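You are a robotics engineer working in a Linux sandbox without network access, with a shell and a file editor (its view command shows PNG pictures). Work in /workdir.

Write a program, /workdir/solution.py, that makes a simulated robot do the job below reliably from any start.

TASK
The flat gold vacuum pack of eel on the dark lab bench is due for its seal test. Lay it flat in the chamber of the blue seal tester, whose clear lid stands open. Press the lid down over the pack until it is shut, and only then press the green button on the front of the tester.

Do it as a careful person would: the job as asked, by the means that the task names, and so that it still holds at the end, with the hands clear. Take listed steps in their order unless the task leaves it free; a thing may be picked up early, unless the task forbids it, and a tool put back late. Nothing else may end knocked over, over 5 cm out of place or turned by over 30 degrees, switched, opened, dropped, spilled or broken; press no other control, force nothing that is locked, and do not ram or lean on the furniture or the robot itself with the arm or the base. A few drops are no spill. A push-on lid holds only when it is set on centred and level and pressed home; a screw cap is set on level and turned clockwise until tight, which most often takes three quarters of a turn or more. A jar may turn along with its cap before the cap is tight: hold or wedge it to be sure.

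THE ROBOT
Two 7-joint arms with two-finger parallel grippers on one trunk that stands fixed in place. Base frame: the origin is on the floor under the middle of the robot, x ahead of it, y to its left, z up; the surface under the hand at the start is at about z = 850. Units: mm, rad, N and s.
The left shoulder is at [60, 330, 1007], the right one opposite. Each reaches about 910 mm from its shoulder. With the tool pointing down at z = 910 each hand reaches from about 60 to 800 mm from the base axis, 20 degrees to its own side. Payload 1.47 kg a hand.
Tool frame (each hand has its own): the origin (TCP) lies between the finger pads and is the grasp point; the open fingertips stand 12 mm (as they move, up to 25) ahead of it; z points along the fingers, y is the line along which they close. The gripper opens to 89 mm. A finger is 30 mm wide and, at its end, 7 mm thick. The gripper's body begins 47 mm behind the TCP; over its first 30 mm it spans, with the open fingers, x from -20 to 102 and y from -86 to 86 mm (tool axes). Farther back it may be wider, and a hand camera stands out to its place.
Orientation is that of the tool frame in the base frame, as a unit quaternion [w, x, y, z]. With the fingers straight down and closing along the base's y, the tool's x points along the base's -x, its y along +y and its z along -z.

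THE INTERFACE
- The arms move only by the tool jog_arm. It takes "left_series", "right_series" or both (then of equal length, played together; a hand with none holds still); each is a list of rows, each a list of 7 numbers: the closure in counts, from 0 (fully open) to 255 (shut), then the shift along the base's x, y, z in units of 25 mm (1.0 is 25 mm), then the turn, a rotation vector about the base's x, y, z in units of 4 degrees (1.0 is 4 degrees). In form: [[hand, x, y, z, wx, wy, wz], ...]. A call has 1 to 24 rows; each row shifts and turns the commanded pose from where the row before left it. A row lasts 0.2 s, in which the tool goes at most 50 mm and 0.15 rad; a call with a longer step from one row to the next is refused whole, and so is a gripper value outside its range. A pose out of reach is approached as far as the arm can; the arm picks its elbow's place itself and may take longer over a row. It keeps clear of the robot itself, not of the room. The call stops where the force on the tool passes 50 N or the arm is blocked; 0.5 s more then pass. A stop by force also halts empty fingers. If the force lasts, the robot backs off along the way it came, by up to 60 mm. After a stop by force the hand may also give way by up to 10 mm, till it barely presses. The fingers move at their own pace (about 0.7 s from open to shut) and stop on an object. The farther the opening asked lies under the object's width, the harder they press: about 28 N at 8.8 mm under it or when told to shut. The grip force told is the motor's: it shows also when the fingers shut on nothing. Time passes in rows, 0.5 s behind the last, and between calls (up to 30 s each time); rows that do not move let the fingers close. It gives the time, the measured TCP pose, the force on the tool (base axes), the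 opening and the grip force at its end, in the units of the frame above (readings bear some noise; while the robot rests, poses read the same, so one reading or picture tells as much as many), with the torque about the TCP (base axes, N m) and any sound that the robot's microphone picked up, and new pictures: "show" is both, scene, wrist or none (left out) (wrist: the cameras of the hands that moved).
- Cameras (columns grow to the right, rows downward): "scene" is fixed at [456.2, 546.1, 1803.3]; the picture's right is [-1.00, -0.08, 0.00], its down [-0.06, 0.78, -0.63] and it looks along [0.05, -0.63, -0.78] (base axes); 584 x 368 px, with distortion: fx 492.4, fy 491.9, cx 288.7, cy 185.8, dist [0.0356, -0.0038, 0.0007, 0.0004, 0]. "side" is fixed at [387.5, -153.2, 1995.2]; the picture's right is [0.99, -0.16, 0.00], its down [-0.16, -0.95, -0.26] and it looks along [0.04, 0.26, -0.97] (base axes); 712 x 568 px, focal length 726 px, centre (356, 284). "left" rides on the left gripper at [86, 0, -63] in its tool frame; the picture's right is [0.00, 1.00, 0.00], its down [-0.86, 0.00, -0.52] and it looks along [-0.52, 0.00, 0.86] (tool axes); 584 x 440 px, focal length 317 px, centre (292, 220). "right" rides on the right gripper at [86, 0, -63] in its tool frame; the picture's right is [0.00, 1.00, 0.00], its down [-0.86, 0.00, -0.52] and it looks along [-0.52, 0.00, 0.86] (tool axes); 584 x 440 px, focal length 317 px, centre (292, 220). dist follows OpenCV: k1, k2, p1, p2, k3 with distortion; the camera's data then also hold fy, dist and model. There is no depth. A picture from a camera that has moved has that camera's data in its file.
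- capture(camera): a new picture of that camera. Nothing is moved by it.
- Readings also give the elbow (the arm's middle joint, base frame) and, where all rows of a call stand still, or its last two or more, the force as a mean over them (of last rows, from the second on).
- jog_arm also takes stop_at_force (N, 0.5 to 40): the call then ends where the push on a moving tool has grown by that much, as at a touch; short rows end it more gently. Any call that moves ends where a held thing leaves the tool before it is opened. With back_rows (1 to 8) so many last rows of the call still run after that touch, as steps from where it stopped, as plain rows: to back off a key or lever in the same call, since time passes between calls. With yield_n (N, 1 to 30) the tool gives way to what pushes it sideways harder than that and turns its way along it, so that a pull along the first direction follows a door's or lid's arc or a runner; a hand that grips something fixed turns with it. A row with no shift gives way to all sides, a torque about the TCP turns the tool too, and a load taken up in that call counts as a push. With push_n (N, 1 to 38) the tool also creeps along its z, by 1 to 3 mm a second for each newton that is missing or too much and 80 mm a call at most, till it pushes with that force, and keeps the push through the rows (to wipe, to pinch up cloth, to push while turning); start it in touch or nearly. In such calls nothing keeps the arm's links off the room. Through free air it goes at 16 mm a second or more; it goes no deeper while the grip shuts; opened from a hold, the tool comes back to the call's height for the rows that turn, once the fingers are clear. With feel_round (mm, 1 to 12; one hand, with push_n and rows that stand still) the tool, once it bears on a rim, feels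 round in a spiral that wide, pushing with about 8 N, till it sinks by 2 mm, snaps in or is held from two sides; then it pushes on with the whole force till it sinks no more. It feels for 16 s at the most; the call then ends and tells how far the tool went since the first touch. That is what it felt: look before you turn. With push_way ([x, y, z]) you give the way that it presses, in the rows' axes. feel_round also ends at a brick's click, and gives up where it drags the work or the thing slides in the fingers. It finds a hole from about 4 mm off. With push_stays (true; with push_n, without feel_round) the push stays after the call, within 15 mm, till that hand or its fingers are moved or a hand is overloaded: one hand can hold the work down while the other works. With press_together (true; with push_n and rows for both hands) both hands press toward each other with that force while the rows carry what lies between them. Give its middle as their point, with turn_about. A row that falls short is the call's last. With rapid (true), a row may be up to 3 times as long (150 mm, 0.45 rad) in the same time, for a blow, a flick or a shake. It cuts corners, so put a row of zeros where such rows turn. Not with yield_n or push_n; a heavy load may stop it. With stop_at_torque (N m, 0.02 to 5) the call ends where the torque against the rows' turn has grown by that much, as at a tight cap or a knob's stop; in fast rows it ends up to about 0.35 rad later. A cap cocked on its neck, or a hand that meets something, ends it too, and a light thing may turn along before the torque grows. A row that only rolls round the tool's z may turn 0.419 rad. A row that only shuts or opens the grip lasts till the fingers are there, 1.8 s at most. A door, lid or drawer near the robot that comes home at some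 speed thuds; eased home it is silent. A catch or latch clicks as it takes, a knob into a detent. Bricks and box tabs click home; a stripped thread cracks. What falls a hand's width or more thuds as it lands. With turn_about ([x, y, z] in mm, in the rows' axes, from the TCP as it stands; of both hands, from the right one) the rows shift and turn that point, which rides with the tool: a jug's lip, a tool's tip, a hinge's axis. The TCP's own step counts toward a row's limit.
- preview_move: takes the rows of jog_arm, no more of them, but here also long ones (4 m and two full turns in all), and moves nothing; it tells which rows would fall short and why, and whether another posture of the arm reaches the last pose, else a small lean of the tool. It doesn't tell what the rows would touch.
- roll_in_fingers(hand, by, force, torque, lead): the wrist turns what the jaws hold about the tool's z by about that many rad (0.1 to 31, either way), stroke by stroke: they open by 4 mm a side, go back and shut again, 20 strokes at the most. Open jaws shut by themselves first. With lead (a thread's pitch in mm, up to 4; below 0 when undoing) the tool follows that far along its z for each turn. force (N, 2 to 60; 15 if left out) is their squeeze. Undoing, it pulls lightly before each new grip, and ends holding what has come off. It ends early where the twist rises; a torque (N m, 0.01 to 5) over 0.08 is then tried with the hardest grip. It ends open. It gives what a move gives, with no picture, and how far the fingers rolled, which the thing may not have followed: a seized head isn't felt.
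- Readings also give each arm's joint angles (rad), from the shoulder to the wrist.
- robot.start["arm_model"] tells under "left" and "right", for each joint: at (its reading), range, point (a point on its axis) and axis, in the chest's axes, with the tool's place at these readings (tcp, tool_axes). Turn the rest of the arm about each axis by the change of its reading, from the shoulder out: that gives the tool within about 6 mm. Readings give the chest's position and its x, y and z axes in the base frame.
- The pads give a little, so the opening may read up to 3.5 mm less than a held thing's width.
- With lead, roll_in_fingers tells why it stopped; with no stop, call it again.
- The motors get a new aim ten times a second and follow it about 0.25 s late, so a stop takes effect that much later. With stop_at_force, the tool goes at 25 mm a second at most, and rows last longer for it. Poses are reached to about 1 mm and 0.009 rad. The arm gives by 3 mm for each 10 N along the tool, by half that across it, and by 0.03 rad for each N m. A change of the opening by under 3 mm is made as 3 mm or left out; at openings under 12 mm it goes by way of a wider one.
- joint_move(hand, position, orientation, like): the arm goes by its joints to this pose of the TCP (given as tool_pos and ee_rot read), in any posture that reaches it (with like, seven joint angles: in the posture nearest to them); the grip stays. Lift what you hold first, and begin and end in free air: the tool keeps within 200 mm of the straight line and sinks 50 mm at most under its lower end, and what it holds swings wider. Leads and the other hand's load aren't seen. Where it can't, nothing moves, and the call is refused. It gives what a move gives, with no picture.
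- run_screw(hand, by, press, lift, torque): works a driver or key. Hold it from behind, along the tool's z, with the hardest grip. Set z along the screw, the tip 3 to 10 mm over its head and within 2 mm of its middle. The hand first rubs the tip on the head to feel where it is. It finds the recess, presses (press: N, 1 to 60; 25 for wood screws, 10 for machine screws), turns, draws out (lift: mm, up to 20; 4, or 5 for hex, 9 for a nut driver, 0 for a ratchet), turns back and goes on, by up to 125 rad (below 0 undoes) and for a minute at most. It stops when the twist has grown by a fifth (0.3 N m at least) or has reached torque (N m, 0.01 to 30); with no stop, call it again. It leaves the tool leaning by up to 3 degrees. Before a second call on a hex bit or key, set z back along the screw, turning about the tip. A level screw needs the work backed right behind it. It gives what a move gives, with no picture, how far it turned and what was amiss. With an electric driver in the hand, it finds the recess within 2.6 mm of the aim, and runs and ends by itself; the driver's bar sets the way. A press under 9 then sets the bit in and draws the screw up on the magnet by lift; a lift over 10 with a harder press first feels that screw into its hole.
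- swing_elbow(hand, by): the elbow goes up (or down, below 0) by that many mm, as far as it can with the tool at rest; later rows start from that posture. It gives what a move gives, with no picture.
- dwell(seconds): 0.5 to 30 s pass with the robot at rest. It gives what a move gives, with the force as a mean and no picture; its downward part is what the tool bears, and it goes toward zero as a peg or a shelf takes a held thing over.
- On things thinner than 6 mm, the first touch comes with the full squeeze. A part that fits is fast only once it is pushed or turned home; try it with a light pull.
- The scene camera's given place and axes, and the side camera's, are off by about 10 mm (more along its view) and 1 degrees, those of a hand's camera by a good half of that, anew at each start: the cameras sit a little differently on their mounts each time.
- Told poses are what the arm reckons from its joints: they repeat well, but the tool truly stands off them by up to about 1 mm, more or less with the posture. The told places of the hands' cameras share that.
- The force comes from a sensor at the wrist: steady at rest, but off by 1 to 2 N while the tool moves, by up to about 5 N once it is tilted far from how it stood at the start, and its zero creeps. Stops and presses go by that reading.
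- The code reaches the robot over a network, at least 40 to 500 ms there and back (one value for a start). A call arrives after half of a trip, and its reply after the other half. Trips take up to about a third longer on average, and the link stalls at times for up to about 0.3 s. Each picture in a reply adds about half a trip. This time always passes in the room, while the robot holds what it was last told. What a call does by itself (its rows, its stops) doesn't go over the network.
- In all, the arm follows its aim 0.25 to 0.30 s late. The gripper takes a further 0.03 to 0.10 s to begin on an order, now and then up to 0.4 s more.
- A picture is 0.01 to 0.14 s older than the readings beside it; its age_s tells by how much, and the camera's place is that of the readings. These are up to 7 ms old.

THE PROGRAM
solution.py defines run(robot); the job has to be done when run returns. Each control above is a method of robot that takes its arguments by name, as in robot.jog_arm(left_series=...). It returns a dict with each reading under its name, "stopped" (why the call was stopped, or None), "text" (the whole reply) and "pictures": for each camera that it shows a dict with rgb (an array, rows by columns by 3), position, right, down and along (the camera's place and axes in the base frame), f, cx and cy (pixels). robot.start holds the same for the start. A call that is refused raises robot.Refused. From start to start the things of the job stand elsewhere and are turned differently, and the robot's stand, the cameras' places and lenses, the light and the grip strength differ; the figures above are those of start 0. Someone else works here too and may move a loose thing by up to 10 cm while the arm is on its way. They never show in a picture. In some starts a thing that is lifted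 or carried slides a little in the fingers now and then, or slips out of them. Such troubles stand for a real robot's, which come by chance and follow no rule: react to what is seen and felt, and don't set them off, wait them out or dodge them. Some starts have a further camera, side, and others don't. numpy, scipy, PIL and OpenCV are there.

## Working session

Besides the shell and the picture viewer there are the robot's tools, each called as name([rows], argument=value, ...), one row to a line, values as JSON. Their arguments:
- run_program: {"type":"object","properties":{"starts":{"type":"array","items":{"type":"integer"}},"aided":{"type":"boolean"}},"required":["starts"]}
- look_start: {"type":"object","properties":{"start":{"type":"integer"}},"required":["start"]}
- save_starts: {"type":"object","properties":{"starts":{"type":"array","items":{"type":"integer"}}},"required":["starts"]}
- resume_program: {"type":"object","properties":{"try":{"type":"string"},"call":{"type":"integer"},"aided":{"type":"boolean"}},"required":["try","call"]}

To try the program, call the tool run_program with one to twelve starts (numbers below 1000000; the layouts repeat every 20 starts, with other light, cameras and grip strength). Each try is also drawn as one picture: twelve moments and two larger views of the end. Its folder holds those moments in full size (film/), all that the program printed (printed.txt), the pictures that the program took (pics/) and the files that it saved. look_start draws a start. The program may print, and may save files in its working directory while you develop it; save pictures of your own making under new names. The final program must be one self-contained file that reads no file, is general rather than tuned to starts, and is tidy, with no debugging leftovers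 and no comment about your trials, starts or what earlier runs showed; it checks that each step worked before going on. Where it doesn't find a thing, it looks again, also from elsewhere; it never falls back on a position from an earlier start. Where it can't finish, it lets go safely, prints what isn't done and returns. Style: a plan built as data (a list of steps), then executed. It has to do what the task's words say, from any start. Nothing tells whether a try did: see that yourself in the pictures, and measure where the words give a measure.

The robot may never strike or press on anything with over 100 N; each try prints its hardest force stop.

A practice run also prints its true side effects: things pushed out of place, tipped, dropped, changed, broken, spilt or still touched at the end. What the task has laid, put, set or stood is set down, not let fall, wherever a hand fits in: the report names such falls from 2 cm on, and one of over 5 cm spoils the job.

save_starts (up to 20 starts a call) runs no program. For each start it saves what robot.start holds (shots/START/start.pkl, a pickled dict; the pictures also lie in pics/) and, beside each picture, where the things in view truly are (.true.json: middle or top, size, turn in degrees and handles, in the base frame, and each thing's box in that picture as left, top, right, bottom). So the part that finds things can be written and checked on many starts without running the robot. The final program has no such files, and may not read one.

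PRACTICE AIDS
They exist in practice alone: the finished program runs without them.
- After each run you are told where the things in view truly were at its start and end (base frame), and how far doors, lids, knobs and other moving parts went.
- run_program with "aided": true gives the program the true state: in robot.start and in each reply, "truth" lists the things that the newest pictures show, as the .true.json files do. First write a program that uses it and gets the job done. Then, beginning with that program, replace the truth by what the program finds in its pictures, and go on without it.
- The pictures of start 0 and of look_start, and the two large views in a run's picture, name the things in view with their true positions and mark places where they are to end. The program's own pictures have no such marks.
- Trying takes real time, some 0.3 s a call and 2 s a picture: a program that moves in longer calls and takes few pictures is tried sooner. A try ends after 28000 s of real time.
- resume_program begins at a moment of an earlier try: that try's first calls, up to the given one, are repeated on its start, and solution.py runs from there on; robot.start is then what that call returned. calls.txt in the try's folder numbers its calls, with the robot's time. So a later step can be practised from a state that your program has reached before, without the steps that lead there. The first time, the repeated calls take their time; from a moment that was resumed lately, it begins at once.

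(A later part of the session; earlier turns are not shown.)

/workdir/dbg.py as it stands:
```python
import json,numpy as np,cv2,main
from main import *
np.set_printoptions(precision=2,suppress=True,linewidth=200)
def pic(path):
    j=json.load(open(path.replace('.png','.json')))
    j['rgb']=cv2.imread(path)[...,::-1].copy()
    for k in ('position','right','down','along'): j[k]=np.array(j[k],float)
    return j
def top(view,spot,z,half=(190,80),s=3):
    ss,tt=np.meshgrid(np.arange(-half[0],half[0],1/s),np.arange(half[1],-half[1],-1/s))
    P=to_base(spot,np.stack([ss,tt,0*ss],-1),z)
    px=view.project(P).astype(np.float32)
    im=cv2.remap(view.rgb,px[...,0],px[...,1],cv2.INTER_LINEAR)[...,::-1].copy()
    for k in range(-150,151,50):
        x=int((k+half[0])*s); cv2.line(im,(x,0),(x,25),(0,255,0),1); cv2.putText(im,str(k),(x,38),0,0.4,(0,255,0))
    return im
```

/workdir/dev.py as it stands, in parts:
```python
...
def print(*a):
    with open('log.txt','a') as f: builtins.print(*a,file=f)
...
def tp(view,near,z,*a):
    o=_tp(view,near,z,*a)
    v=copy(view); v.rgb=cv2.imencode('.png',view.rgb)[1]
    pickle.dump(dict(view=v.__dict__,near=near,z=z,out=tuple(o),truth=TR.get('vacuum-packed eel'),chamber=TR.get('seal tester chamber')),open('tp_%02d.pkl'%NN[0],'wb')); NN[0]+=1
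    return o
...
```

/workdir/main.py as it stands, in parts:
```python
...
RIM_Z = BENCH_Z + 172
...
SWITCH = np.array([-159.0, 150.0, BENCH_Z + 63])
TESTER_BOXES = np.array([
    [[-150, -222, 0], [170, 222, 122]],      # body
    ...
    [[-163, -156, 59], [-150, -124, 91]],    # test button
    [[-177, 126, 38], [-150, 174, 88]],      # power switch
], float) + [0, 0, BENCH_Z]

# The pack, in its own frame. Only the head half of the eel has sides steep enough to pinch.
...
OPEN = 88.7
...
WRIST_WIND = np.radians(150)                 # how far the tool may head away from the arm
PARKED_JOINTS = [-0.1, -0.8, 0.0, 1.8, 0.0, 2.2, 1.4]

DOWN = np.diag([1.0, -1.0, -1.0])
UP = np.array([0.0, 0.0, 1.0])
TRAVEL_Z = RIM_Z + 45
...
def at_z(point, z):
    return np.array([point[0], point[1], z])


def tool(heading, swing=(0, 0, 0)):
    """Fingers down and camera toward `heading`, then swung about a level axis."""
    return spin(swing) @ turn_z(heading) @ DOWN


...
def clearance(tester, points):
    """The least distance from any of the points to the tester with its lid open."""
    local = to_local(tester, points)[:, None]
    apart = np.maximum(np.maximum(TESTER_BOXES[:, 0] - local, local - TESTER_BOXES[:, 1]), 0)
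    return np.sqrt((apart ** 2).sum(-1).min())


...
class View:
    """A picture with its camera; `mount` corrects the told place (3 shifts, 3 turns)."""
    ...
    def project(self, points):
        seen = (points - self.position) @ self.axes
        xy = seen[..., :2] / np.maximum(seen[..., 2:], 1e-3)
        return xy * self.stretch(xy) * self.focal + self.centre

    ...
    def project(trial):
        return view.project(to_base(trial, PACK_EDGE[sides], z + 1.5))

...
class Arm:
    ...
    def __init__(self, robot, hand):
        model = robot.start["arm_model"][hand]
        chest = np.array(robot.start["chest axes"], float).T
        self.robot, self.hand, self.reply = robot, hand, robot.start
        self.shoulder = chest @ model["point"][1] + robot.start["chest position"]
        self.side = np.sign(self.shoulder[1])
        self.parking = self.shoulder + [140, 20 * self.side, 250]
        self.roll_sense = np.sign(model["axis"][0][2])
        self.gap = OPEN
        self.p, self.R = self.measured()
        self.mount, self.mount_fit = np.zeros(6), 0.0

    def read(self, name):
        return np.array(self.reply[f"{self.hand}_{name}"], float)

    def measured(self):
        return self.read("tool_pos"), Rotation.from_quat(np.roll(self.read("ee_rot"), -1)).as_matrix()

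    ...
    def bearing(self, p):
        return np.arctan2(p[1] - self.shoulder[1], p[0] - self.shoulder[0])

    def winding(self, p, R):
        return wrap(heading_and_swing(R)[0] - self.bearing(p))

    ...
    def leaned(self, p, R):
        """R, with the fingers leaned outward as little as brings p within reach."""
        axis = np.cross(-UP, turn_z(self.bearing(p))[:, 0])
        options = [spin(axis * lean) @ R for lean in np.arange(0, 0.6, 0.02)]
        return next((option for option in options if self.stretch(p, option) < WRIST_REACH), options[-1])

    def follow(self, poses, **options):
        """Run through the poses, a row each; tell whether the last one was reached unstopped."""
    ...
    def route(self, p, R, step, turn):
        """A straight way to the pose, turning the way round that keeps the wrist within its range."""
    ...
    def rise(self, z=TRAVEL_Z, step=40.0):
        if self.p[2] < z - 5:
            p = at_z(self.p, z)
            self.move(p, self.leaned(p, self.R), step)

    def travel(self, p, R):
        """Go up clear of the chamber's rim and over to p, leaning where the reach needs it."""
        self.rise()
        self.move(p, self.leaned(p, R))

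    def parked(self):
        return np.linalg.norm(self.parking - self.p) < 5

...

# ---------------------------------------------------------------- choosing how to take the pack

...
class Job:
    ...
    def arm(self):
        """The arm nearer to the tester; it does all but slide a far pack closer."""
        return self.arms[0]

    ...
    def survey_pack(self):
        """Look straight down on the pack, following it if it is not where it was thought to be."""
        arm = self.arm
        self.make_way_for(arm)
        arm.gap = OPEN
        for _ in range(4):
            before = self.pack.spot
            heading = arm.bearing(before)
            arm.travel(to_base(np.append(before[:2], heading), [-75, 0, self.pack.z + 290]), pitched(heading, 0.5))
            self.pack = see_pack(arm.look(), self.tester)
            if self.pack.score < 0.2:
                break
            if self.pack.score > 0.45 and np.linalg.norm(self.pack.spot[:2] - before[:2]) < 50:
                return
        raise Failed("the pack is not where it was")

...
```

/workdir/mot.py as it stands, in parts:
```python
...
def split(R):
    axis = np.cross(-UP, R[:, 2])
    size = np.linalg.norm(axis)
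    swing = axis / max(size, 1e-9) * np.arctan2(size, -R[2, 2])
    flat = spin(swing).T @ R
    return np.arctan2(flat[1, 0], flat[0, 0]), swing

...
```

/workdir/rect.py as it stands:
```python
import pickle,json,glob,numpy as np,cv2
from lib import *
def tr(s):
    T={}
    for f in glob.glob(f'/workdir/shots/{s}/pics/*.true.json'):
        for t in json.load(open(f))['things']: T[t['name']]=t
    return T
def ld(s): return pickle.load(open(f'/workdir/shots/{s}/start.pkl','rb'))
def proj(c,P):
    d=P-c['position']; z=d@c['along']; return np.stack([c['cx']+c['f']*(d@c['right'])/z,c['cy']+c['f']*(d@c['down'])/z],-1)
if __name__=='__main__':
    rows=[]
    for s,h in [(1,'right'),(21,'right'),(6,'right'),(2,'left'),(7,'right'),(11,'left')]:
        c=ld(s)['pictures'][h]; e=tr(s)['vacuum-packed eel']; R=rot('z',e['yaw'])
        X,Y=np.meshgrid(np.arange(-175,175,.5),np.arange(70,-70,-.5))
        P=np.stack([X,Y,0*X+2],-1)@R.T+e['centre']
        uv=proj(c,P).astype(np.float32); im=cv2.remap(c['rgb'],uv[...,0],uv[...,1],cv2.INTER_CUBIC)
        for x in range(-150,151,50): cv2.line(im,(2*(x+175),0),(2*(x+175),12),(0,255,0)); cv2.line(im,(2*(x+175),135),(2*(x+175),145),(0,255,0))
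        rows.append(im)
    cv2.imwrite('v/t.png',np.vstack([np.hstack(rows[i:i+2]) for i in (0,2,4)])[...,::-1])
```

View /workdir/runs/021_start55/film.png

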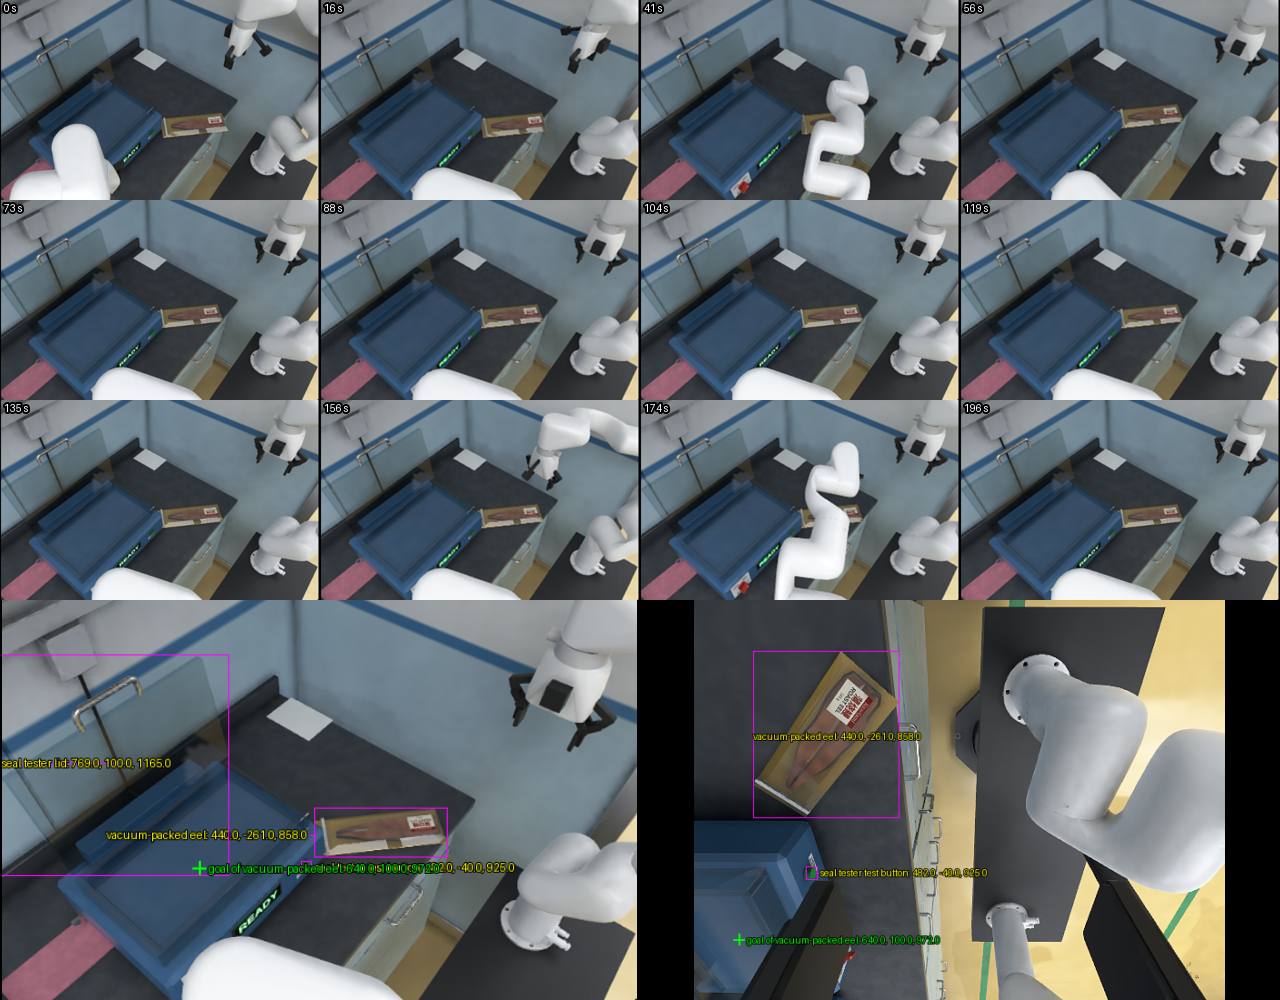

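```bash
cd /workdir && cat > t_wall.py <<'E'
from dbg import *
from rect import ld,tr
ims=[]
for s in (3,15,4,25,0,11):
    st=ld(s); c=tr(s)['seal tester chamber']; c=c.get('top') or c.get('centre')
    v=View(st['pictures']['scene'])
    X,Y=np.meshgrid(np.arange(100,1100,2.),np.arange(400,-900,-2.),indexing='xy')
    px=v.project(np.stack([X,Y,0*X+850],-1)).astype(np.float32)
    im=cv2.remap(v.rgb,px[...,0],px[...,1],cv2.INTER_LINEAR)[...,::-1].copy()
    for y in range(-300,-801,-100):
        r=(400-y)//2; cv2.line(im,(0,r),(500,r),(0,255,0),1); cv2.putText(im,str(y),(3,r-3),0,.45,(0,255,0))
    cv2.putText(im,'%d cx%d cy%d'%(s,c[0],c[1]),(3,20),0,.6,(255,0,255),2); ims.append(im)
cv2.imwrite('v/t.png',cv2.resize(np.vstack([np.hstack(ims[:3]),np.hstack(ims[3:])]),None,fx=.8,fy=.8))
E
python3 t_wall.py; grep -h ' r n' runs/0{14,15,17,21}*/log.txt | sed -E 's/.* e \[ *(-?[0-9]+) +(-?[0-9]+).*/\2/' | sort -n | uniq -c | head -12
```

```text
      1 -468
      1 -467
      5 -466
      2 -465
      1 -464
      1 -454
      2 -453
      2 -452
      2 -372
      2 -307
     21 -306
     11 -305
```

View /workdir/v/t.png

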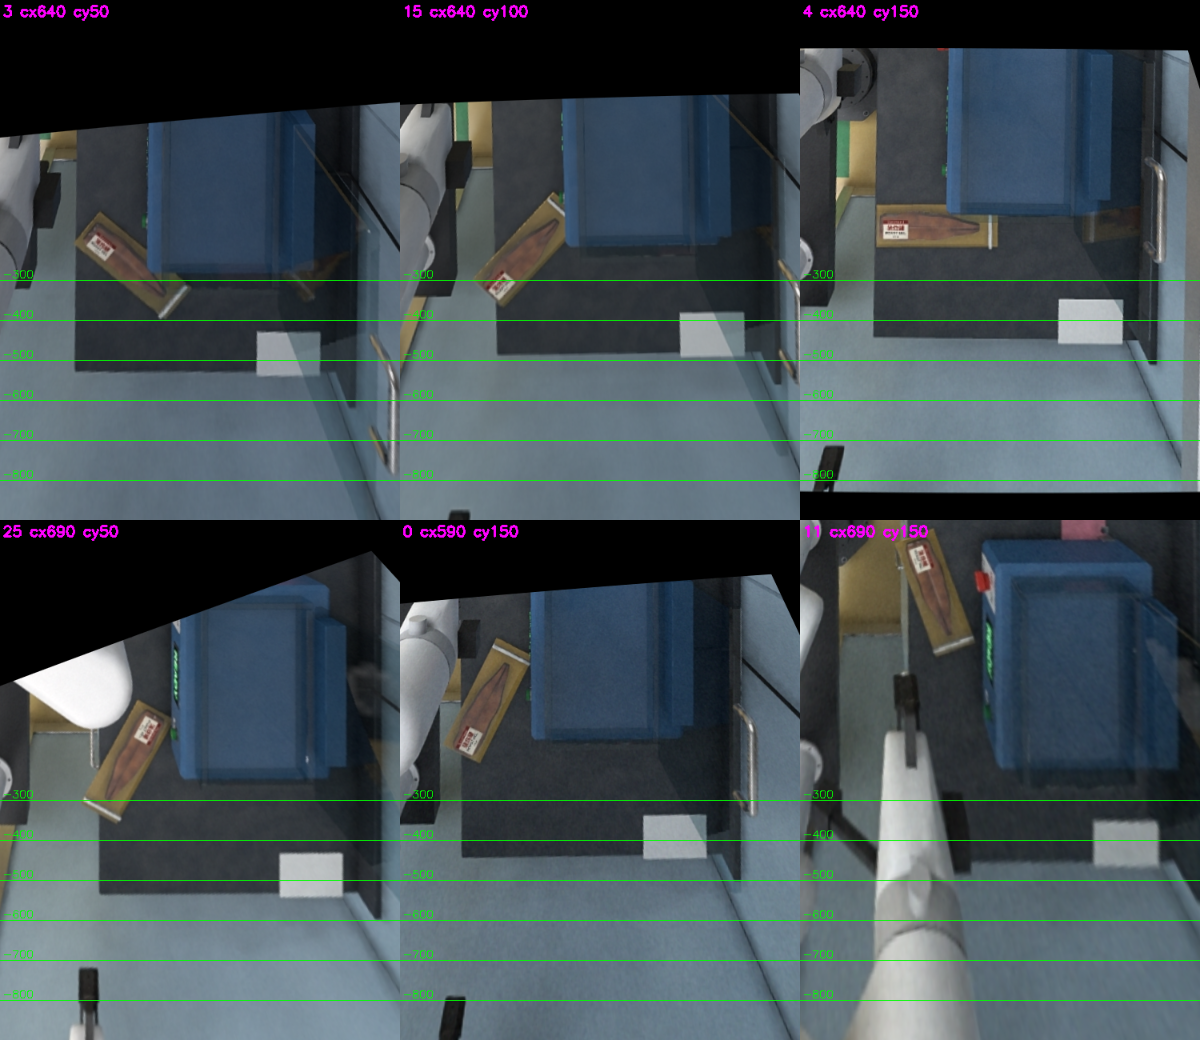

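```bash
cd /workdir && python3 - <<'E'
s=open('main.py').read()
s=s.replace("TESTER_BOXES = np.array([","OBSTACLES = np.array([").replace("TESTER_BOXES","OBSTACLES")
s=s.replace("""    [[-177, 126, 38], [-150, 174, 88]],      # power switch
""","""    [[-177, 126, 38], [-150, 174, 88]],      # power switch
    [[-900, -700, 0], [300, -620, 900]],     # the wall at the bench's end
""")
s=s.replace('''to the tester with its lid open."""''','''to the tester, with its lid open, or to the wall."""''')
s=s.replace("PARKED_JOINTS = [-0.1, -0.8, 0.0, 1.8, 0.0, 2.2, 1.4]\n","MIDDLE_JOINTS = (-0.4, 0.0, 1.8, 0.0, 1.8)   # joints 2 to 6 with the elbow straight above the arm's line\n")
s=s.replace("self.parking = self.shoulder + [140, 20 * self.side, 250]","self.parking = self.shoulder + [140, 0, 250]")
a=s.index("    def parked(self):"); b=s.index("# ---------------------------------------------------------------- choosing")
s=s[:a]+'''    def swing_to(self, p, R):
        """Go by the joints to a pose in free air, without the elbow swinging out as the wrist turns."""
        like = [self.roll_sense * self.bearing(p), *MIDDLE_JOINTS, -self.roll_sense * self.winding(p, R)]
        self.reply = self.robot.joint_move(hand=self.hand, position=p.tolist(), like=[float(q) for q in like],
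                                           orientation=np.roll(Rotation.from_matrix(R).as_quat(), 1).tolist())
        self.p, self.R = self.measured()

    def parked(self):
        return np.linalg.norm(self.parking - self.p) < 5

    def park(self):
        """Draw back high by the shoulder, into a posture that leaves each joint room both ways."""
        if self.parked():
            return
        p, R = self.parking, tool(self.side * np.pi / 2)
        self.rise(RIM_Z + 130)
        self.follow(self.route(p, R, 40.0, 0.14))
        with suppress(self.robot.Refused):
            self.swing_to(p, R)


'''+s[b:]
s=s.replace('''        arm.gap = OPEN
        arm.travel(at_z(p, max(TRAVEL_Z, p[2] + 100)), R)
''','''        arm.gap = OPEN
        over = at_z(p, max(TRAVEL_Z, p[2] + 100))
        if arm is not self.arm:
            arm.park()
            arm.swing_to(over + 40 * UP, arm.leaned(over + 40 * UP, R))
        arm.travel(over, R)
''')
open('main.py','w').write(s)
E
echo '{}' > hook.json; python3 t_plan.py | tail -3
cat > slips.py <<'E'
import glob,re,sys
for f in sorted(sum((glob.glob(a+'/log.txt') for a in sys.argv[1:]),[])):
    L=open(f).read().splitlines(); t0=None; leg=0
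    for i,l in enumerate(L):
        m=re.search(r' l n(\d+).*? t(\d+) \[(.*?)\]',l)
        if 'see_tester' in l and 'array' in l: T=[float(v) for v in re.search(r'\[(.*?)\]',l).group(1).split(',')]
        if m: last=m
        if l.startswith('done: pick'): t0=int(last.group(2)); leg=0; p0=last.group(3)
        elif m: leg+=1
        if 'could not' in l and re.search('slipped|left the tool',l):
            p=[float(v) for v in last.group(3).split()]
            print(f.split('/')[1],'leg',leg,'t',int(last.group(2))-t0 if t0 else None,'x %.0f y %.0f z %.0f'%(p[0]-T[0],p[1]-T[1],p[2]),re.findall('row \d+',l),'of',last.group(1))
E
python3 slips.py 'runs/0*' 2>/dev/null
```

```text
18 [590.  50.] [335. -78.] -120 slide left -45 -1.32 [-15.32  12.86   0.  ] cpu0.4
19 [640. 100.] [394. 175.] -85 slide left -45 -1.32 [-26.81  22.5    0.  ] cpu0.7
Counter({'pinch': 98, 'slide left': 14, 'slide right': 10})
015_start0 leg 1 t 2 x -298 y -231 z 887 ['row 3'] of 3
015_start1 leg 2 t 5 x -236 y -59 z 1066 ['row 9'] of 12
015_start1 leg 1 t 1 x -248 y -90 z 980 ['row 5'] of 8
015_start17 leg 1 t 2 x -233 y -305 z 976 ['row 5'] of 8
017_start20 leg 7 t 15 x -2 y -48 z 1010 [] of 10
017_start22 leg 2 t 3 x -243 y 120 z 1064 ['row 4'] of 6
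021_start22 leg 1 t 1 x -249 y 203 z 1039 ['row 7'] of 8
021_start22 leg 3 t 5 x -240 y 47 z 1065 ['row 8'] of 8
021_start47 leg 1 t 3 x -193 y -351 z 1077 ['row 9'] of 9
021_start52 leg 2 t 4 x -268 y -196 z 1022 ['row 7'] of 8
```

run_program(starts=[55,42,62,35,32,33,34,36,37,38,39,40], aided=true)

```text
start 55: the program ran to its end; ended at 150 s after 66 calls; force stops 0; side effects: none; picture: runs/022_start55/film.png
truly, at the start (base frame, mm): vacuum-packed eel middle [396.0, -229.0, 858.0], turned 46.0 degrees; seal tester chamber top [640.0, 100.0, 972.0], turned -90.0 degrees; seal tester lid middle [769.0, 100.0, 1165.0], turned to 96.0 degrees (shut 0.0, open 96.0); seal tester test button middle [482.0, -40.0, 925.0], slid to -0.0 (shut 0.0, open 4.0); seal tester power switch middle [479.0, 250.0, 915.0], turned to 90.0 degrees (shut 0.0, open 90.0)
truly, at the end (base frame, mm): vacuum-packed eel middle [637.0, 99.0, 980.0], turned 89.0 degrees; seal tester chamber top [640.0, 100.0, 972.0], turned -90.0 degrees; seal tester lid middle [640.0, 100.0, 1031.0], turned to -0.0 degrees (shut 0.0, open 96.0); seal tester test button middle [482.0, -40.0, 925.0], slid to -0.0 (shut 0.0, open 4.0); seal tester power switch middle [479.0, 250.0, 915.0], turned to 90.0 degrees (shut 0.0, open 90.0)
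truly, parts that move: seal tester lid turns from 0 (shut) to 96 (open) degrees: 96 at the start, -0 to 96 on the way, -0 at the end; seal tester test button slides from 0 (shut) to 4 (open) mm: -0 at the start, -0 to 3.6 on the way, -0 at the end; seal tester power switch turns from 0 (shut) to 90 (open) degrees: 90 at the start, 90 to 90 on the way, 90 at the end; north lab bench sixth unit top drawer slides from 0 (shut) to 432 (open) mm: 0 at the start, 0 to 0 on the way, 0 at the end; north lab bench fifth unit top drawer slides from 0 (shut) to 432 (open) mm: 0 at the start, 0 to 0 on the way, 0 at the end

start 42: the program ran to its end; ended at 155 s after 76 calls; force stops 0; side effects: none; picture: runs/022_start42/film.png
truly, at the start (base frame, mm): vacuum-packed eel middle [420.0, 222.0, 858.0], turned -87.0 degrees; seal tester chamber top [640.0, 100.0, 972.0], turned -90.0 degrees; seal tester lid middle [769.0, 100.0, 1165.0], turned to 96.0 degrees (shut 0.0, open 96.0); seal tester test button middle [482.0, -40.0, 925.0], slid to -0.0 (shut 0.0, open 4.0); seal tester power switch middle [479.0, 250.0, 915.0], turned to 90.0 degrees (shut 0.0, open 90.0)
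truly, at the end (base frame, mm): vacuum-packed eel middle [637.0, 103.0, 980.0], turned -90.0 degrees; seal tester chamber top [640.0, 100.0, 972.0], turned -90.0 degrees; seal tester lid middle [640.0, 100.0, 1031.0], turned to -0.0 degrees (shut 0.0, open 96.0); seal tester test button middle [482.0, -40.0, 925.0], slid to -0.0 (shut 0.0, open 4.0); seal tester power switch middle [479.0, 250.0, 915.0], turned to 90.0 degrees (shut 0.0, open 90.0)
truly, parts that move: seal tester lid turns from 0 (shut) to 96 (open) degrees: 96 at the start, -0 to 96 on the way, -0 at the end; seal tester test button slides from 0 (shut) to 4 (open) mm: -0 at the start, -0 to 2.9 on the way, -0 at the end; seal tester power switch turns from 0 (shut) to 90 (open) degrees: 90 at the start, 90 to 90 on the way, 90 at the end; swab reader read button slides from 0 (shut) to 4 (open) mm: -0 at the start, -0 to -0 on the way, -0 at the end; north lab bench fifth unit top drawer slides from 0 (shut) to 432 (open) mm: 0 at the start, 0 to 0 on the way, 0 at the end; north lab bench fifth unit second drawer slides from 0 (shut) to 432 (open) mm: 0 at the start, 0 to 0 on the way, 0 at the end; north lab bench sixth unit top drawer slides from 0 (shut) to 432 (open) mm: 0 at the start, 0 to 0 on the way, 0 at the end

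start 62: the program ran to its end; ended at 189 s after 82 calls; force stops 0; side effects: none; picture: runs/022_start62/film.png
truly, at the start (base frame, mm): vacuum-packed eel middle [420.0, 222.0, 858.0], turned -87.0 degrees; seal tester chamber top [640.0, 100.0, 972.0], turned -90.0 degrees; seal tester lid middle [769.0, 100.0, 1165.0], turned to 96.0 degrees (shut 0.0, open 96.0); seal tester test button middle [482.0, -40.0, 925.0], slid to -0.0 (shut 0.0, open 4.0); seal tester power switch middle [479.0, 250.0, 915.0], turned to 90.0 degrees (shut 0.0, open 90.0)
truly, at the end (base frame, mm): vacuum-packed eel middle [636.0, 101.0, 980.0], turned -90.0 degrees; seal tester chamber top [640.0, 100.0, 972.0], turned -90.0 degrees; seal tester lid middle [640.0, 100.0, 1031.0], turned to -0.0 degrees (shut 0.0, open 96.0); seal tester test button middle [482.0, -40.0, 925.0], slid to -0.0 (shut 0.0, open 4.0); seal tester power switch middle [479.0, 250.0, 915.0], turned to 90.0 degrees (shut 0.0, open 90.0)
truly, parts that move: seal tester lid turns from 0 (shut) to 96 (open) degrees: 96 at the start, -0 to 96 on the way, -0 at the end; seal tester test button slides from 0 (shut) to 4 (open) mm: -0 at the start, -0 to 3.2 on the way, -0 at the end; seal tester power switch turns from 0 (shut) to 90 (open) degrees: 90 at the start, 90 to 90 on the way, 90 at the end; swab reader read button slides from 0 (shut) to 4 (open) mm: -0 at the start, -0 to -0 on the way, -0 at the end; north lab bench fifth unit top drawer slides from 0 (shut) to 432 (open) mm: 0 at the start, 0 to 0 on the way, 0 at the end; north lab bench fifth unit second drawer slides from 0 (shut) to 432 (open) mm: 0 at the start, 0 to 0 on the way, 0 at the end; north lab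 bench sixth unit top drawer slides from 0 (shut) to 432 (open) mm: 0 at the start, 0 to 0 on the way, 0 at the end

start 35: the program ran to its end; ended at 156 s after 85 calls; force stops 0; side effects: none; picture: runs/022_start35/film.png
truly, at the start (base frame, mm): vacuum-packed eel middle [396.0, -229.0, 858.0], turned 46.0 degrees; seal tester chamber top [640.0, 100.0, 972.0], turned -90.0 degrees; seal tester lid middle [769.0, 100.0, 1165.0], turned to 96.0 degrees (shut 0.0, open 96.0); seal tester test button middle [482.0, -40.0, 925.0], slid to -0.0 (shut 0.0, open 4.0); seal tester power switch middle [479.0, 250.0, 915.0], turned to 90.0 degrees (shut 0.0, open 90.0)
truly, at the end (base frame, mm): vacuum-packed eel middle [637.0, 99.0, 980.0], turned 90.0 degrees; seal tester chamber top [640.0, 100.0, 972.0], turned -90.0 degrees; seal tester lid middle [640.0, 100.0, 1031.0], turned to -0.0 degrees (shut 0.0, open 96.0); seal tester test button middle [482.0, -40.0, 925.0], slid to -0.0 (shut 0.0, open 4.0); seal tester power switch middle [479.0, 250.0, 915.0], turned to 90.0 degrees (shut 0.0, open 90.0)
truly, parts that move: seal tester lid turns from 0 (shut) to 96 (open) degrees: 96 at the start, -0 to 96 on the way, -0 at the end; seal tester test button slides from 0 (shut) to 4 (open) mm: -0 at the start, -0 to 3.3 on the way, -0 at the end; seal tester power switch turns from 0 (shut) to 90 (open) degrees: 90 at the start, 90 to 90 on the way, 90 at the end; north lab bench sixth unit top drawer slides from 0 (shut) to 432 (open) mm: 0 at the start, 0 to 0 on the way, 0 at the end; north lab bench fifth unit top drawer slides from 0 (shut) to 432 (open) mm: 0 at the start, 0 to 0 on the way, 0 at the end
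could not lay the pack in the chamber: the pack slipped out over the chamber

start 32: the program ran to its end; ended at 126 s after 65 calls; force stops 0; side effects: none; picture: runs/022_start32/film.png
truly, at the start (base frame, mm): vacuum-packed eel middle [380.0, -106.0, 858.0], turned -113.0 degrees; seal tester chamber top [640.0, 150.0, 972.0], turned -90.0 degrees; seal tester lid middle [769.0, 150.0, 1165.0], turned to 96.0 degrees (shut 0.0, open 96.0); seal tester test button middle [482.0, 10.0, 925.0], slid to -0.0 (shut 0.0, open 4.0); seal tester power switch middle [479.0, 300.0, 915.0], turned to 90.0 degrees (shut 0.0, open 90.0)
truly, at the end (base frame, mm): vacuum-packed eel middle [636.0, 146.0, 980.0], turned -91.0 degrees; seal tester chamber top [640.0, 150.0, 972.0], turned -90.0 degrees; seal tester lid middle [640.0, 150.0, 1031.0], turned to -0.0 degrees (shut 0.0, open 96.0); seal tester test button middle [482.0, 10.0, 925.0], slid to -0.0 (shut 0.0, open 4.0); seal tester power switch middle [479.0, 300.0, 915.0], turned to 90.0 degrees (shut 0.0, open 90.0)
truly, parts that move: seal tester lid turns from 0 (shut) to 96 (open) degrees: 96 at the start, -0 to 96 on the way, -0 at the end; seal tester test button slides from 0 (shut) to 4 (open) mm: -0 at the start, -0 to 3 on the way, -0 at the end; seal tester power switch turns from 0 (shut) to 90 (open) degrees: 90 at the start, 90 to 90 on the way, 90 at the end; north lab bench sixth unit top drawer slides from 0 (shut) to 432 (open) mm: 0 at the start, 0 to 0 on the way, 0 at the end; north lab bench fifth unit top drawer slides from 0 (shut) to 432 (open) mm: 0 at the start, 0 to 0 on the way, 0 at the end

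start 33: the program ran to its end; ended at 135 s after 65 calls; force stops 0; side effects: none; picture: runs/022_start33/film.png
truly, at the start (base frame, mm): vacuum-packed eel middle [388.0, -132.0, 858.0], turned -95.0 degrees; seal tester chamber top [640.0, 100.0, 972.0], turned -90.0 degrees; seal tester lid middle [769.0, 100.0, 1165.0], turned to 96.0 degrees (shut 0.0, open 96.0); seal tester test button middle [482.0, -40.0, 925.0], slid to -0.0 (shut 0.0, open 4.0); seal tester power switch middle [479.0, 250.0, 915.0], turned to 90.0 degrees (shut 0.0, open 90.0)
truly, at the end (base frame, mm): vacuum-packed eel middle [634.0, 97.0, 980.0], turned -90.0 degrees; seal tester chamber top [640.0, 100.0, 972.0], turned -90.0 degrees; seal tester lid middle [640.0, 100.0, 1031.0], turned to -0.0 degrees (shut 0.0, open 96.0); seal tester test button middle [482.0, -40.0, 925.0], slid to -0.0 (shut 0.0, open 4.0); seal tester power switch middle [479.0, 250.0, 915.0], turned to 90.0 degrees (shut 0.0, open 90.0)
truly, parts that move: seal tester lid turns from 0 (shut) to 96 (open) degrees: 96 at the start, -0 to 96 on the way, -0 at the end; seal tester test button slides from 0 (shut) to 4 (open) mm: -0 at the start, -0 to 3.6 on the way, -0 at the end; seal tester power switch turns from 0 (shut) to 90 (open) degrees: 90 at the start, 90 to 90 on the way, 90 at the end; north lab bench sixth unit top drawer slides from 0 (shut) to 432 (open) mm: 0 at the start, 0 to 0 on the way, 0 at the end; north lab bench fifth unit top drawer slides from 0 (shut) to 432 (open) mm: 0 at the start, 0 to 0 on the way, 0 at the end

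start 34: the program ran to its end; ended at 157 s after 76 calls; force stops 0; side effects: none; picture: runs/022_start34/film.png
truly, at the start (base frame, mm): vacuum-packed eel middle [375.0, -87.0, 858.0], turned -77.0 degrees; seal tester chamber top [590.0, 50.0, 972.0], turned -90.0 degrees; seal tester lid middle [719.0, 50.0, 1165.0], turned to 96.0 degrees (shut 0.0, open 96.0); seal tester test button middle [432.0, -90.0, 925.0], slid to -0.0 (shut 0.0, open 4.0); seal tester power switch middle [429.0, 200.0, 915.0], turned to 90.0 degrees (shut 0.0, open 90.0); swab reader read button middle [512.0, 540.0, 920.0], slid to -0.0 (shut 0.0, open 4.0)
truly, at the end (base frame, mm): vacuum-packed eel middle [586.0, 48.0, 980.0], turned -90.0 degrees; seal tester chamber top [590.0, 50.0, 972.0], turned -90.0 degrees; seal tester lid middle [590.0, 50.0, 1031.0], turned to -0.0 degrees (shut 0.0, open 96.0); seal tester test button middle [432.0, -90.0, 925.0], slid to -0.0 (shut 0.0, open 4.0); seal tester power switch middle [429.0, 200.0, 915.0], turned to 90.0 degrees (shut 0.0, open 90.0)
truly, parts that move: seal tester lid turns from 0 (shut) to 96 (open) degrees: 96 at the start, -0 to 96 on the way, -0 at the end; seal tester test button slides from 0 (shut) to 4 (open) mm: -0 at the start, -0 to 2.8 on the way, -0 at the end; seal tester power switch turns from 0 (shut) to 90 (open) degrees: 90 at the start, 90 to 90 on the way, 90 at the end; swab reader read button slides from 0 (shut) to 4 (open) mm: -0 at the start, -0 to -0 on the way, -0 at the end; north lab bench sixth unit top drawer slides from 0 (shut) to 432 (open) mm: 0 at the start, 0 to 0 on the way, 0 at the end; north lab bench fifth unit top drawer slides from 0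 (shut) to 432 (open) mm: 0 at the start, 0 to 0 on the way, 0 at the end

start 36: the program ran to its end; ended at 143 s after 72 calls; force stops 0; side effects: none; picture: runs/022_start36/film.png
truly, at the start (base frame, mm): vacuum-packed eel middle [354.0, -162.0, 858.0], turned 180.0 degrees; seal tester chamber top [590.0, 150.0, 972.0], turned -90.0 degrees; seal tester lid middle [719.0, 150.0, 1165.0], turned to 96.0 degrees (shut 0.0, open 96.0); seal tester test button middle [432.0, 10.0, 925.0], slid to -0.0 (shut 0.0, open 4.0); seal tester power switch middle [429.0, 300.0, 915.0], turned to 90.0 degrees (shut 0.0, open 90.0)
truly, at the end (base frame, mm): vacuum-packed eel middle [588.0, 150.0, 980.0], turned -90.0 degrees; seal tester chamber top [590.0, 150.0, 972.0], turned -90.0 degrees; seal tester lid middle [590.0, 150.0, 1031.0], turned to -0.0 degrees (shut 0.0, open 96.0); seal tester test button middle [432.0, 10.0, 925.0], slid to -0.0 (shut 0.0, open 4.0); seal tester power switch middle [429.0, 300.0, 915.0], turned to 90.0 degrees (shut 0.0, open 90.0)
truly, parts that move: seal tester lid turns from 0 (shut) to 96 (open) degrees: 96 at the start, -0 to 96 on the way, -0 at the end; seal tester test button slides from 0 (shut) to 4 (open) mm: -0 at the start, -0 to 3.5 on the way, -0 at the end; seal tester power switch turns from 0 (shut) to 90 (open) degrees: 90 at the start, 90 to 90 on the way, 90 at the end; north lab bench sixth unit top drawer slides from 0 (shut) to 432 (open) mm: 0 at the start, 0 to 0 on the way, 0 at the end; north lab bench fifth unit top drawer slides from 0 (shut) to 432 (open) mm: 0 at the start, 0 to 0 on the way, 0 at the end

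start 37: the program ran to its end; ended at 147 s after 65 calls; force stops 0; side effects: none; picture: runs/022_start37/film.png
truly, at the start (base frame, mm): vacuum-packed eel middle [403.0, -212.0, 858.0], turned -12.0 degrees; seal tester chamber top [590.0, 100.0, 972.0], turned -90.0 degrees; seal tester lid middle [719.0, 100.0, 1165.0], turned to 96.0 degrees (shut 0.0, open 96.0); seal tester test button middle [432.0, -40.0, 925.0], slid to -0.0 (shut 0.0, open 4.0); seal tester power switch middle [429.0, 250.0, 915.0], turned to 90.0 degrees (shut 0.0, open 90.0); swab reader read button middle [512.0, 590.0, 920.0], slid to -0.0 (shut 0.0, open 4.0)
truly, at the end (base frame, mm): vacuum-packed eel middle [588.0, 100.0, 980.0], turned 89.0 degrees; seal tester chamber top [590.0, 100.0, 972.0], turned -90.0 degrees; seal tester lid middle [590.0, 100.0, 1031.0], turned to -0.0 degrees (shut 0.0, open 96.0); seal tester test button middle [432.0, -40.0, 925.0], slid to -0.0 (shut 0.0, open 4.0); seal tester power switch middle [429.0, 250.0, 915.0], turned to 90.0 degrees (shut 0.0, open 90.0)
truly, parts that move: seal tester lid turns from 0 (shut) to 96 (open) degrees: 96 at the start, -0 to 96 on the way, -0 at the end; seal tester test button slides from 0 (shut) to 4 (open) mm: -0 at the start, -0 to 3 on the way, -0 at the end; seal tester power switch turns from 0 (shut) to 90 (open) degrees: 90 at the start, 90 to 90 on the way, 90 at the end; swab reader read button slides from 0 (shut) to 4 (open) mm: -0 at the start, -0 to -0 on the way, -0 at the end; north lab bench sixth unit top drawer slides from 0 (shut) to 432 (open) mm: 0 at the start, 0 to 0 on the way, 0 at the end; north lab bench fifth unit top drawer slides from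 0 (shut) to 432 (open) mm: 0 at the start, 0 to 0 on the way, 0 at the end

start 38: the program ran to its end; ended at 192 s after 96 calls; force stops 0; side effects: none; picture: runs/022_start38/film.png
truly, at the start (base frame, mm): vacuum-packed eel middle [335.0, -78.0, 858.0], turned -120.0 degrees; seal tester chamber top [590.0, 50.0, 972.0], turned -90.0 degrees; seal tester lid middle [719.0, 50.0, 1165.0], turned to 96.0 degrees (shut 0.0, open 96.0); seal tester test button middle [432.0, -90.0, 925.0], slid to -0.0 (shut 0.0, open 4.0); seal tester power switch middle [429.0, 200.0, 915.0], turned to 90.0 degrees (shut 0.0, open 90.0); swab reader read button middle [512.0, 540.0, 920.0], slid to -0.0 (shut 0.0, open 4.0)
truly, at the end (base frame, mm): vacuum-packed eel middle [584.0, 47.0, 980.0], turned -91.0 degrees; seal tester chamber top [590.0, 50.0, 972.0], turned -90.0 degrees; seal tester lid middle [590.0, 50.0, 1031.0], turned to -0.0 degrees (shut 0.0, open 96.0); seal tester test button middle [432.0, -90.0, 925.0], slid to -0.0 (shut 0.0, open 4.0); seal tester power switch middle [429.0, 200.0, 915.0], turned to 90.0 degrees (shut 0.0, open 90.0)
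truly, parts that move: seal tester lid turns from 0 (shut) to 96 (open) degrees: 96 at the start, -0 to 96 on the way, -0 at the end; seal tester test button slides from 0 (shut) to 4 (open) mm: -0 at the start, -0 to 2.8 on the way, -0 at the end; seal tester power switch turns from 0 (shut) to 90 (open) degrees: 90 at the start, 90 to 90 on the way, 90 at the end; swab reader read button slides from 0 (shut) to 4 (open) mm: -0 at the start, -0 to -0 on the way, -0 at the end; north lab bench sixth unit top drawer slides from 0 (shut) to 432 (open) mm: 0 at the start, 0 to 0 on the way, 0 at the end; north lab bench fifth unit top drawer slides from 0 (shut) to 432 (open) mm: 0 at the start, 0 to 0 on the way, 0 at the end
could not bring the pack over the chamber: the left arm did not get through (stopped in row 1 (left hand): the held thing left the tool; the commanded pose is now the measured one)

start 39: the program ran to its end; ended at 158 s after 76 calls; force stops 0; side effects: none; picture: runs/022_start39/film.png
truly, at the start (base frame, mm): vacuum-packed eel middle [394.0, 175.0, 858.0], turned -85.0 degrees; seal tester chamber top [640.0, 100.0, 972.0], turned -90.0 degrees; seal tester lid middle [769.0, 100.0, 1165.0], turned to 96.0 degrees (shut 0.0, open 96.0); seal tester test button middle [482.0, -40.0, 925.0], slid to -0.0 (shut 0.0, open 4.0); seal tester power switch middle [479.0, 250.0, 915.0], turned to 90.0 degrees (shut 0.0, open 90.0)
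truly, at the end (base frame, mm): vacuum-packed eel middle [636.0, 110.0, 980.0], turned -91.0 degrees; seal tester chamber top [640.0, 100.0, 972.0], turned -90.0 degrees; seal tester lid middle [640.0, 100.0, 1031.0], turned to -0.0 degrees (shut 0.0, open 96.0); seal tester test button middle [482.0, -40.0, 925.0], slid to -0.0 (shut 0.0, open 4.0); seal tester power switch middle [479.0, 250.0, 915.0], turned to 90.0 degrees (shut 0.0, open 90.0)
truly, parts that move: seal tester lid turns from 0 (shut) to 96 (open) degrees: 96 at the start, -0 to 96 on the way, -0 at the end; seal tester test button slides from 0 (shut) to 4 (open) mm: -0 at the start, -0 to 3.7 on the way, -0 at the end; seal tester power switch turns from 0 (shut) to 90 (open) degrees: 90 at the start, 90 to 90 on the way, 90 at the end; north lab bench fifth unit top drawer slides from 0 (shut) to 432 (open) mm: 0 at the start, 0 to 0 on the way, 0 at the end; swab reader read button slides from 0 (shut) to 4 (open) mm: -0 at the start, -0 to -0 on the way, -0 at the end; north lab bench fifth unit second drawer slides from 0 (shut) to 432 (open) mm: 0 at the start, 0 to 0 on the way, 0 at the end; north lab bench sixth unit top drawer slides from 0 (shut) to 432 (open) mm: 0 at the start, 0 to 0 on the way, 0 at the end

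start 40: the program ran to its end; ended at 125 s after 65 calls; force stops 0; side effects: none; picture: runs/022_start40/film.png
truly, at the start (base frame, mm): vacuum-packed eel middle [330.0, -48.0, 858.0], turned 63.0 degrees; seal tester chamber top [590.0, 150.0, 972.0], turned -90.0 degrees; seal tester lid middle [719.0, 150.0, 1165.0], turned to 96.0 degrees (shut 0.0, open 96.0); seal tester test button middle [432.0, 10.0, 925.0], slid to -0.0 (shut 0.0, open 4.0); seal tester power switch middle [429.0, 300.0, 915.0], turned to 90.0 degrees (shut 0.0, open 90.0)
truly, at the end (base frame, mm): vacuum-packed eel middle [586.0, 148.0, 980.0], turned 90.0 degrees; seal tester chamber top [590.0, 150.0, 972.0], turned -90.0 degrees; seal tester lid middle [590.0, 150.0, 1031.0], turned to -0.0 degrees (shut 0.0, open 96.0); seal tester test button middle [432.0, 10.0, 925.0], slid to -0.0 (shut 0.0, open 4.0); seal tester power switch middle [429.0, 300.0, 915.0], turned to 90.0 degrees (shut 0.0, open 90.0)
truly, parts that move: seal tester lid turns from 0 (shut) to 96 (open) degrees: 96 at the start, -0 to 96 on the way, -0 at the end; seal tester test button slides from 0 (shut) to 4 (open) mm: -0 at the start, -0 to 3 on the way, -0 at the end; seal tester power switch turns from 0 (shut) to 90 (open) degrees: 90 at the start, 90 to 90 on the way, 90 at the end; north lab bench sixth unit top drawer slides from 0 (shut) to 432 (open) mm: 0 at the start, 0 to 0 on the way, 0 at the end; north lab bench fifth unit top drawer slides from 0 (shut) to 432 (open) mm: 0 at the start, 0 to 0 on the way, 0 at the end
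```

```bash
cd /workdir && grep -H -E ' r n| r t|slide_for' runs/022_start{55,42,62}/log.txt | sed -E 's/F \[[^]]*\]//' | cut -c10-170; python3 summ.py 'runs/022*' | grep -E '==|IN HAND' | paste - - | cut -c1-150; grep -H 'IN HAND' runs/022*/log.txt | cut -c10-140;  python3 slips.py 'runs/022*' 2>/dev/null
```

```text
start55/log.txt:  #4 r n24 t16 [ 238.2 -330.3 1248.7]  g 88.7 0.1 q [-0.2 -0.7  0.1  1.8  0.1  2.1  0.1] e [ -96 -295 1258]  
start55/log.txt:  #5 r n10 t19 [ 201.3 -329.5 1257.3]  g 88.7 0.0 q [-0.7 -0.9  0.2  1.8  0.2  2.2  1.1] e [ -73 -196 1237]  
start55/log.txt:  #6 joint_move r t21 [ 200.6 -329.9 1257.4] q [-0.  -0.8  0.   1.8  0.   2.2  1.5] e [-116 -324 1247] 
start42/log.txt:  #4 r n24 t15 [ 238.3 -330.1 1248.8]  g 88.9 0.1 q [-0.2 -0.7  0.1  1.8  0.1  2.1  0.1] e [ -95 -295 1259]  
start42/log.txt:  #5 r n10 t18 [ 201.1 -329.5 1257.1]  g 88.9 0.0 q [-0.7 -0.9  0.2  1.8  0.2  2.2  1.1] e [ -74 -197 1237]  
start42/log.txt:  #6 joint_move r t20 [ 200.4 -330.1 1256.9] q [-0.  -0.8  0.   1.8  0.   2.2  1.5] e [-116 -323 1247] 
start42/log.txt:  > slide_for ('left', -25.0, -1.0707963267948966, array([-26.8,  22.5,   0. ])) cpu0.4
start62/log.txt:  #3 r n24 t11 [ 235.7 -329.8 1248.9]  g 88.7 0.2 q [-0.2 -0.7  0.1  1.8  0.1  2.1  0.1] e [ -97 -294 1257]  
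start62/log.txt:  #4 r n10 t14 [ 197.7 -330.  1256.9]  g 88.7 0.1 q [-0.7 -0.9  0.2  1.8  0.2  2.2  1.1] e [ -74 -194 1235]  
start62/log.txt:  #5 joint_move r t16 [ 199.8 -330.2 1257. ] q [-0.  -0.8  0.   1.8  0.   2.2  1.6] e [-116 -323 1247] 
start62/log.txt:  > slide_for ('right', 0.0, -1.5707963267948966, array([-26.8,  22.5,   0. ])) cpu0.4
start62/log.txt:  #14 joint_move r t45 [ 420.2  223.3 1107.1] q [ 1.   0.6  0.1  0.8 -0.   1.5 -2.2] e [ 178 -154 1216] 
start62/log.txt:  #15 r n2 t46 [ 421.6  223.2 1066.8]  g 88.7 0.1 q [ 1.   0.7  0.1  0.8 -0.   1.5 -2.2] e [ 185 -145 1203]  
start62/log.txt:  #16 r n4 t48 [421.3 222.9 937.2]  g 88.7 0.1 q [ 1.   0.7  0.   1.1 -0.   1.3 -2.2] e [ 189 -137 1193]  
start62/log.txt:  #18 r n4 t50 [420.9 223.3 901.4]  g 60.1 0.1 q [ 1.   0.7  0.   1.2 -0.   1.2 -2.2] e [ 192 -135 1190]  
start62/log.txt:  #19 r n8 f3 t53 [420.9 223.5 886.9]  g 60.1 0.6 q [ 1.   0.7  0.   1.2 -0.   1.2 -2.2] e [ 193 -134 1187]  TOUCH
start62/log.txt:  #20 r n1 t54 [420.9 223.9 886.9]  g 60.5 1.4 q [ 1.   0.7  0.   1.2 -0.   1.2 -2.2] e [ 193 -134 1187]  
start62/log.txt:  #21 r n5 t56 [391.7 246.5 886.9]  g 60.5 0.6 q [ 1.   0.8  0.1  1.2 -0.   1.2 -2.1] e [ 185 -124 1182]  
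start62/log.txt:  #22 r n1 t57 [392.1 245.4 903.3]  g 60.1 0.1 q [ 1.   0.8  0.1  1.1 -0.   1.2 -2.1] e [ 184 -126 1185]  
start62/log.txt:  #23 r n7 t60 [ 392.4  245.9 1151.2]  g 60.1 0.1 q [ 1.   0.5  0.1  0.9 -0.1  1.4 -2.1] e [ 163 -164 1232]  
start62/log.txt:  #24 r n24 t65 [ 267.6 -128.2 1218.9]  g 60.1 0.0 q [ 0.7 -0.6  0.   1.8  0.   1.8  0.6] e [ -27 -406 1281]  
start62/log.txt:  #25 r n13 t69 [ 199.5 -331.1 1255.4]  g 60.1 0.1 q [ 0.1 -0.8 -0.   1.8 -0.   2.2  1.7] e [-116 -355 1246]  
start62/log.txt:  #26 joint_move r t70 [ 200.2 -330.3 1256.6] q [-0.  -0.8  0.   1.8  0.   2.2  1.5] e [-116 -323 1247] 
== runs/022_start32	     > track_pack IN HAND [2.7 2.9] 1.3 flat False true [635.0, 147.0, 1049.0] yaw -91.0 tilt 3 cpu0.0
== runs/022_start33	     > track_pack IN HAND [ 1.  -0.7] -0.1 flat True true [634.0, 97.0, 1051.0] yaw -90.0 tilt 0 cpu0.0
== runs/022_start34	     > track_pack IN HAND [ 2.4 -2. ] -0.7 flat False true [587.0, 48.0, 1052.0] yaw -90.0 tilt 0 cpu0.0
== runs/022_start35	     > track_pack IN HAND [ 0.1 -2.7] -1.6 flat False true [637.0, 98.0, 1056.0] yaw 90.0 tilt 6 cpu0.0
     > track_pack IN HAND [ 0.8 -0.5] -0.8 flat True true [639.0, 96.0, 991.0] yaw 89.0 tilt 0 cpu0.0	== runs/022_start36
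     > track_pack IN HAND [ 1.  -0.3] -0.5 flat True true [587.0, 149.0, 1051.0] yaw -90.0 tilt 1 cpu0.0	== runs/022_start37
     > track_pack IN HAND [ 1.9 -0.5] -0.3 flat True true [587.0, 101.0, 1052.0] yaw 89.0 tilt 0 cpu0.0	== runs/022_start38
     > track_pack IN HAND [ 0.5 -0. ] -0.4 flat True true [584.0, 47.0, 1051.0] yaw -91.0 tilt 1 cpu0.0	== runs/022_start39
     > track_pack IN HAND [-1.5 -0.9] 0.4 flat True true [637.0, 105.0, 1052.0] yaw -90.0 tilt 0 cpu0.0	== runs/022_start40
     > track_pack IN HAND [ 0.  -0.2] -0.9 flat True true [587.0, 148.0, 1051.0] yaw 89.0 tilt 1 cpu0.0	== runs/022_start42
     > track_pack IN HAND [-0.1 -0.1] 0.3 flat True true [637.0, 103.0, 1051.0] yaw -90.0 tilt 0 cpu0.0	== runs/022_start55
     > track_pack IN HAND [-2.5  0.3] -0.0 flat True true [638.0, 97.0, 1057.0] yaw 89.0 tilt 3 cpu0.0	== runs/022_start62
     > track_pack IN HAND [ 1.5 -0.3] 0.1 flat True true [635.0, 100.0, 1052.0] yaw -90.0 tilt 1 cpu0.0	
start32/log.txt:  > track_pack IN HAND [2.7 2.9] 1.3 flat False true [635.0, 147.0, 1049.0] yaw -91.0 tilt 3 cpu0.0
start33/log.txt:  > track_pack IN HAND [ 1.  -0.7] -0.1 flat True true [634.0, 97.0, 1051.0] yaw -90.0 tilt 0 cpu0.0
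start34/log.txt:  > track_pack IN HAND [ 2.4 -2. ] -0.7 flat False true [587.0, 48.0, 1052.0] yaw -90.0 tilt 0 cpu0.0
start35/log.txt:  > track_pack IN HAND [ 0.1 -2.7] -1.6 flat False true [637.0, 98.0, 1056.0] yaw 90.0 tilt 6 cpu0.0
start35/log.txt:  > track_pack IN HAND [ 0.8 -0.5] -0.8 flat True true [639.0, 96.0, 991.0] yaw 89.0 tilt 0 cpu0.0
start36/log.txt:  > track_pack IN HAND [ 1.  -0.3] -0.5 flat True true [587.0, 149.0, 1051.0] yaw -90.0 tilt 1 cpu0.0
start37/log.txt:  > track_pack IN HAND [ 1.9 -0.5] -0.3 flat True true [587.0, 101.0, 1052.0] yaw 89.0 tilt 0 cpu0.0
start38/log.txt:  > track_pack IN HAND [ 0.5 -0. ] -0.4 flat True true [584.0, 47.0, 1051.0] yaw -91.0 tilt 1 cpu0.0
start39/log.txt:  > track_pack IN HAND [-1.5 -0.9] 0.4 flat True true [637.0, 105.0, 1052.0] yaw -90.0 tilt 0 cpu0.0
start40/log.txt:  > track_pack IN HAND [ 0.  -0.2] -0.9 flat True true [587.0, 148.0, 1051.0] yaw 89.0 tilt 1 cpu0.0
start42/log.txt:  > track_pack IN HAND [-0.1 -0.1] 0.3 flat True true [637.0, 103.0, 1051.0] yaw -90.0 tilt 0 cpu0.0
start55/log.txt:  > track_pack IN HAND [-2.5  0.3] -0.0 flat True true [638.0, 97.0, 1057.0] yaw 89.0 tilt 3 cpu0.0
start62/log.txt:  > track_pack IN HAND [ 1.5 -0.3] 0.1 flat True true [635.0, 100.0, 1052.0] yaw -90.0 tilt 1 cpu0.0
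022_start35 leg 6 t 14 x -4 y -45 z 1026 [] of 13
022_start38 leg 1 t 1 x -246 y -58 z 889 ['row 1'] of 3
```

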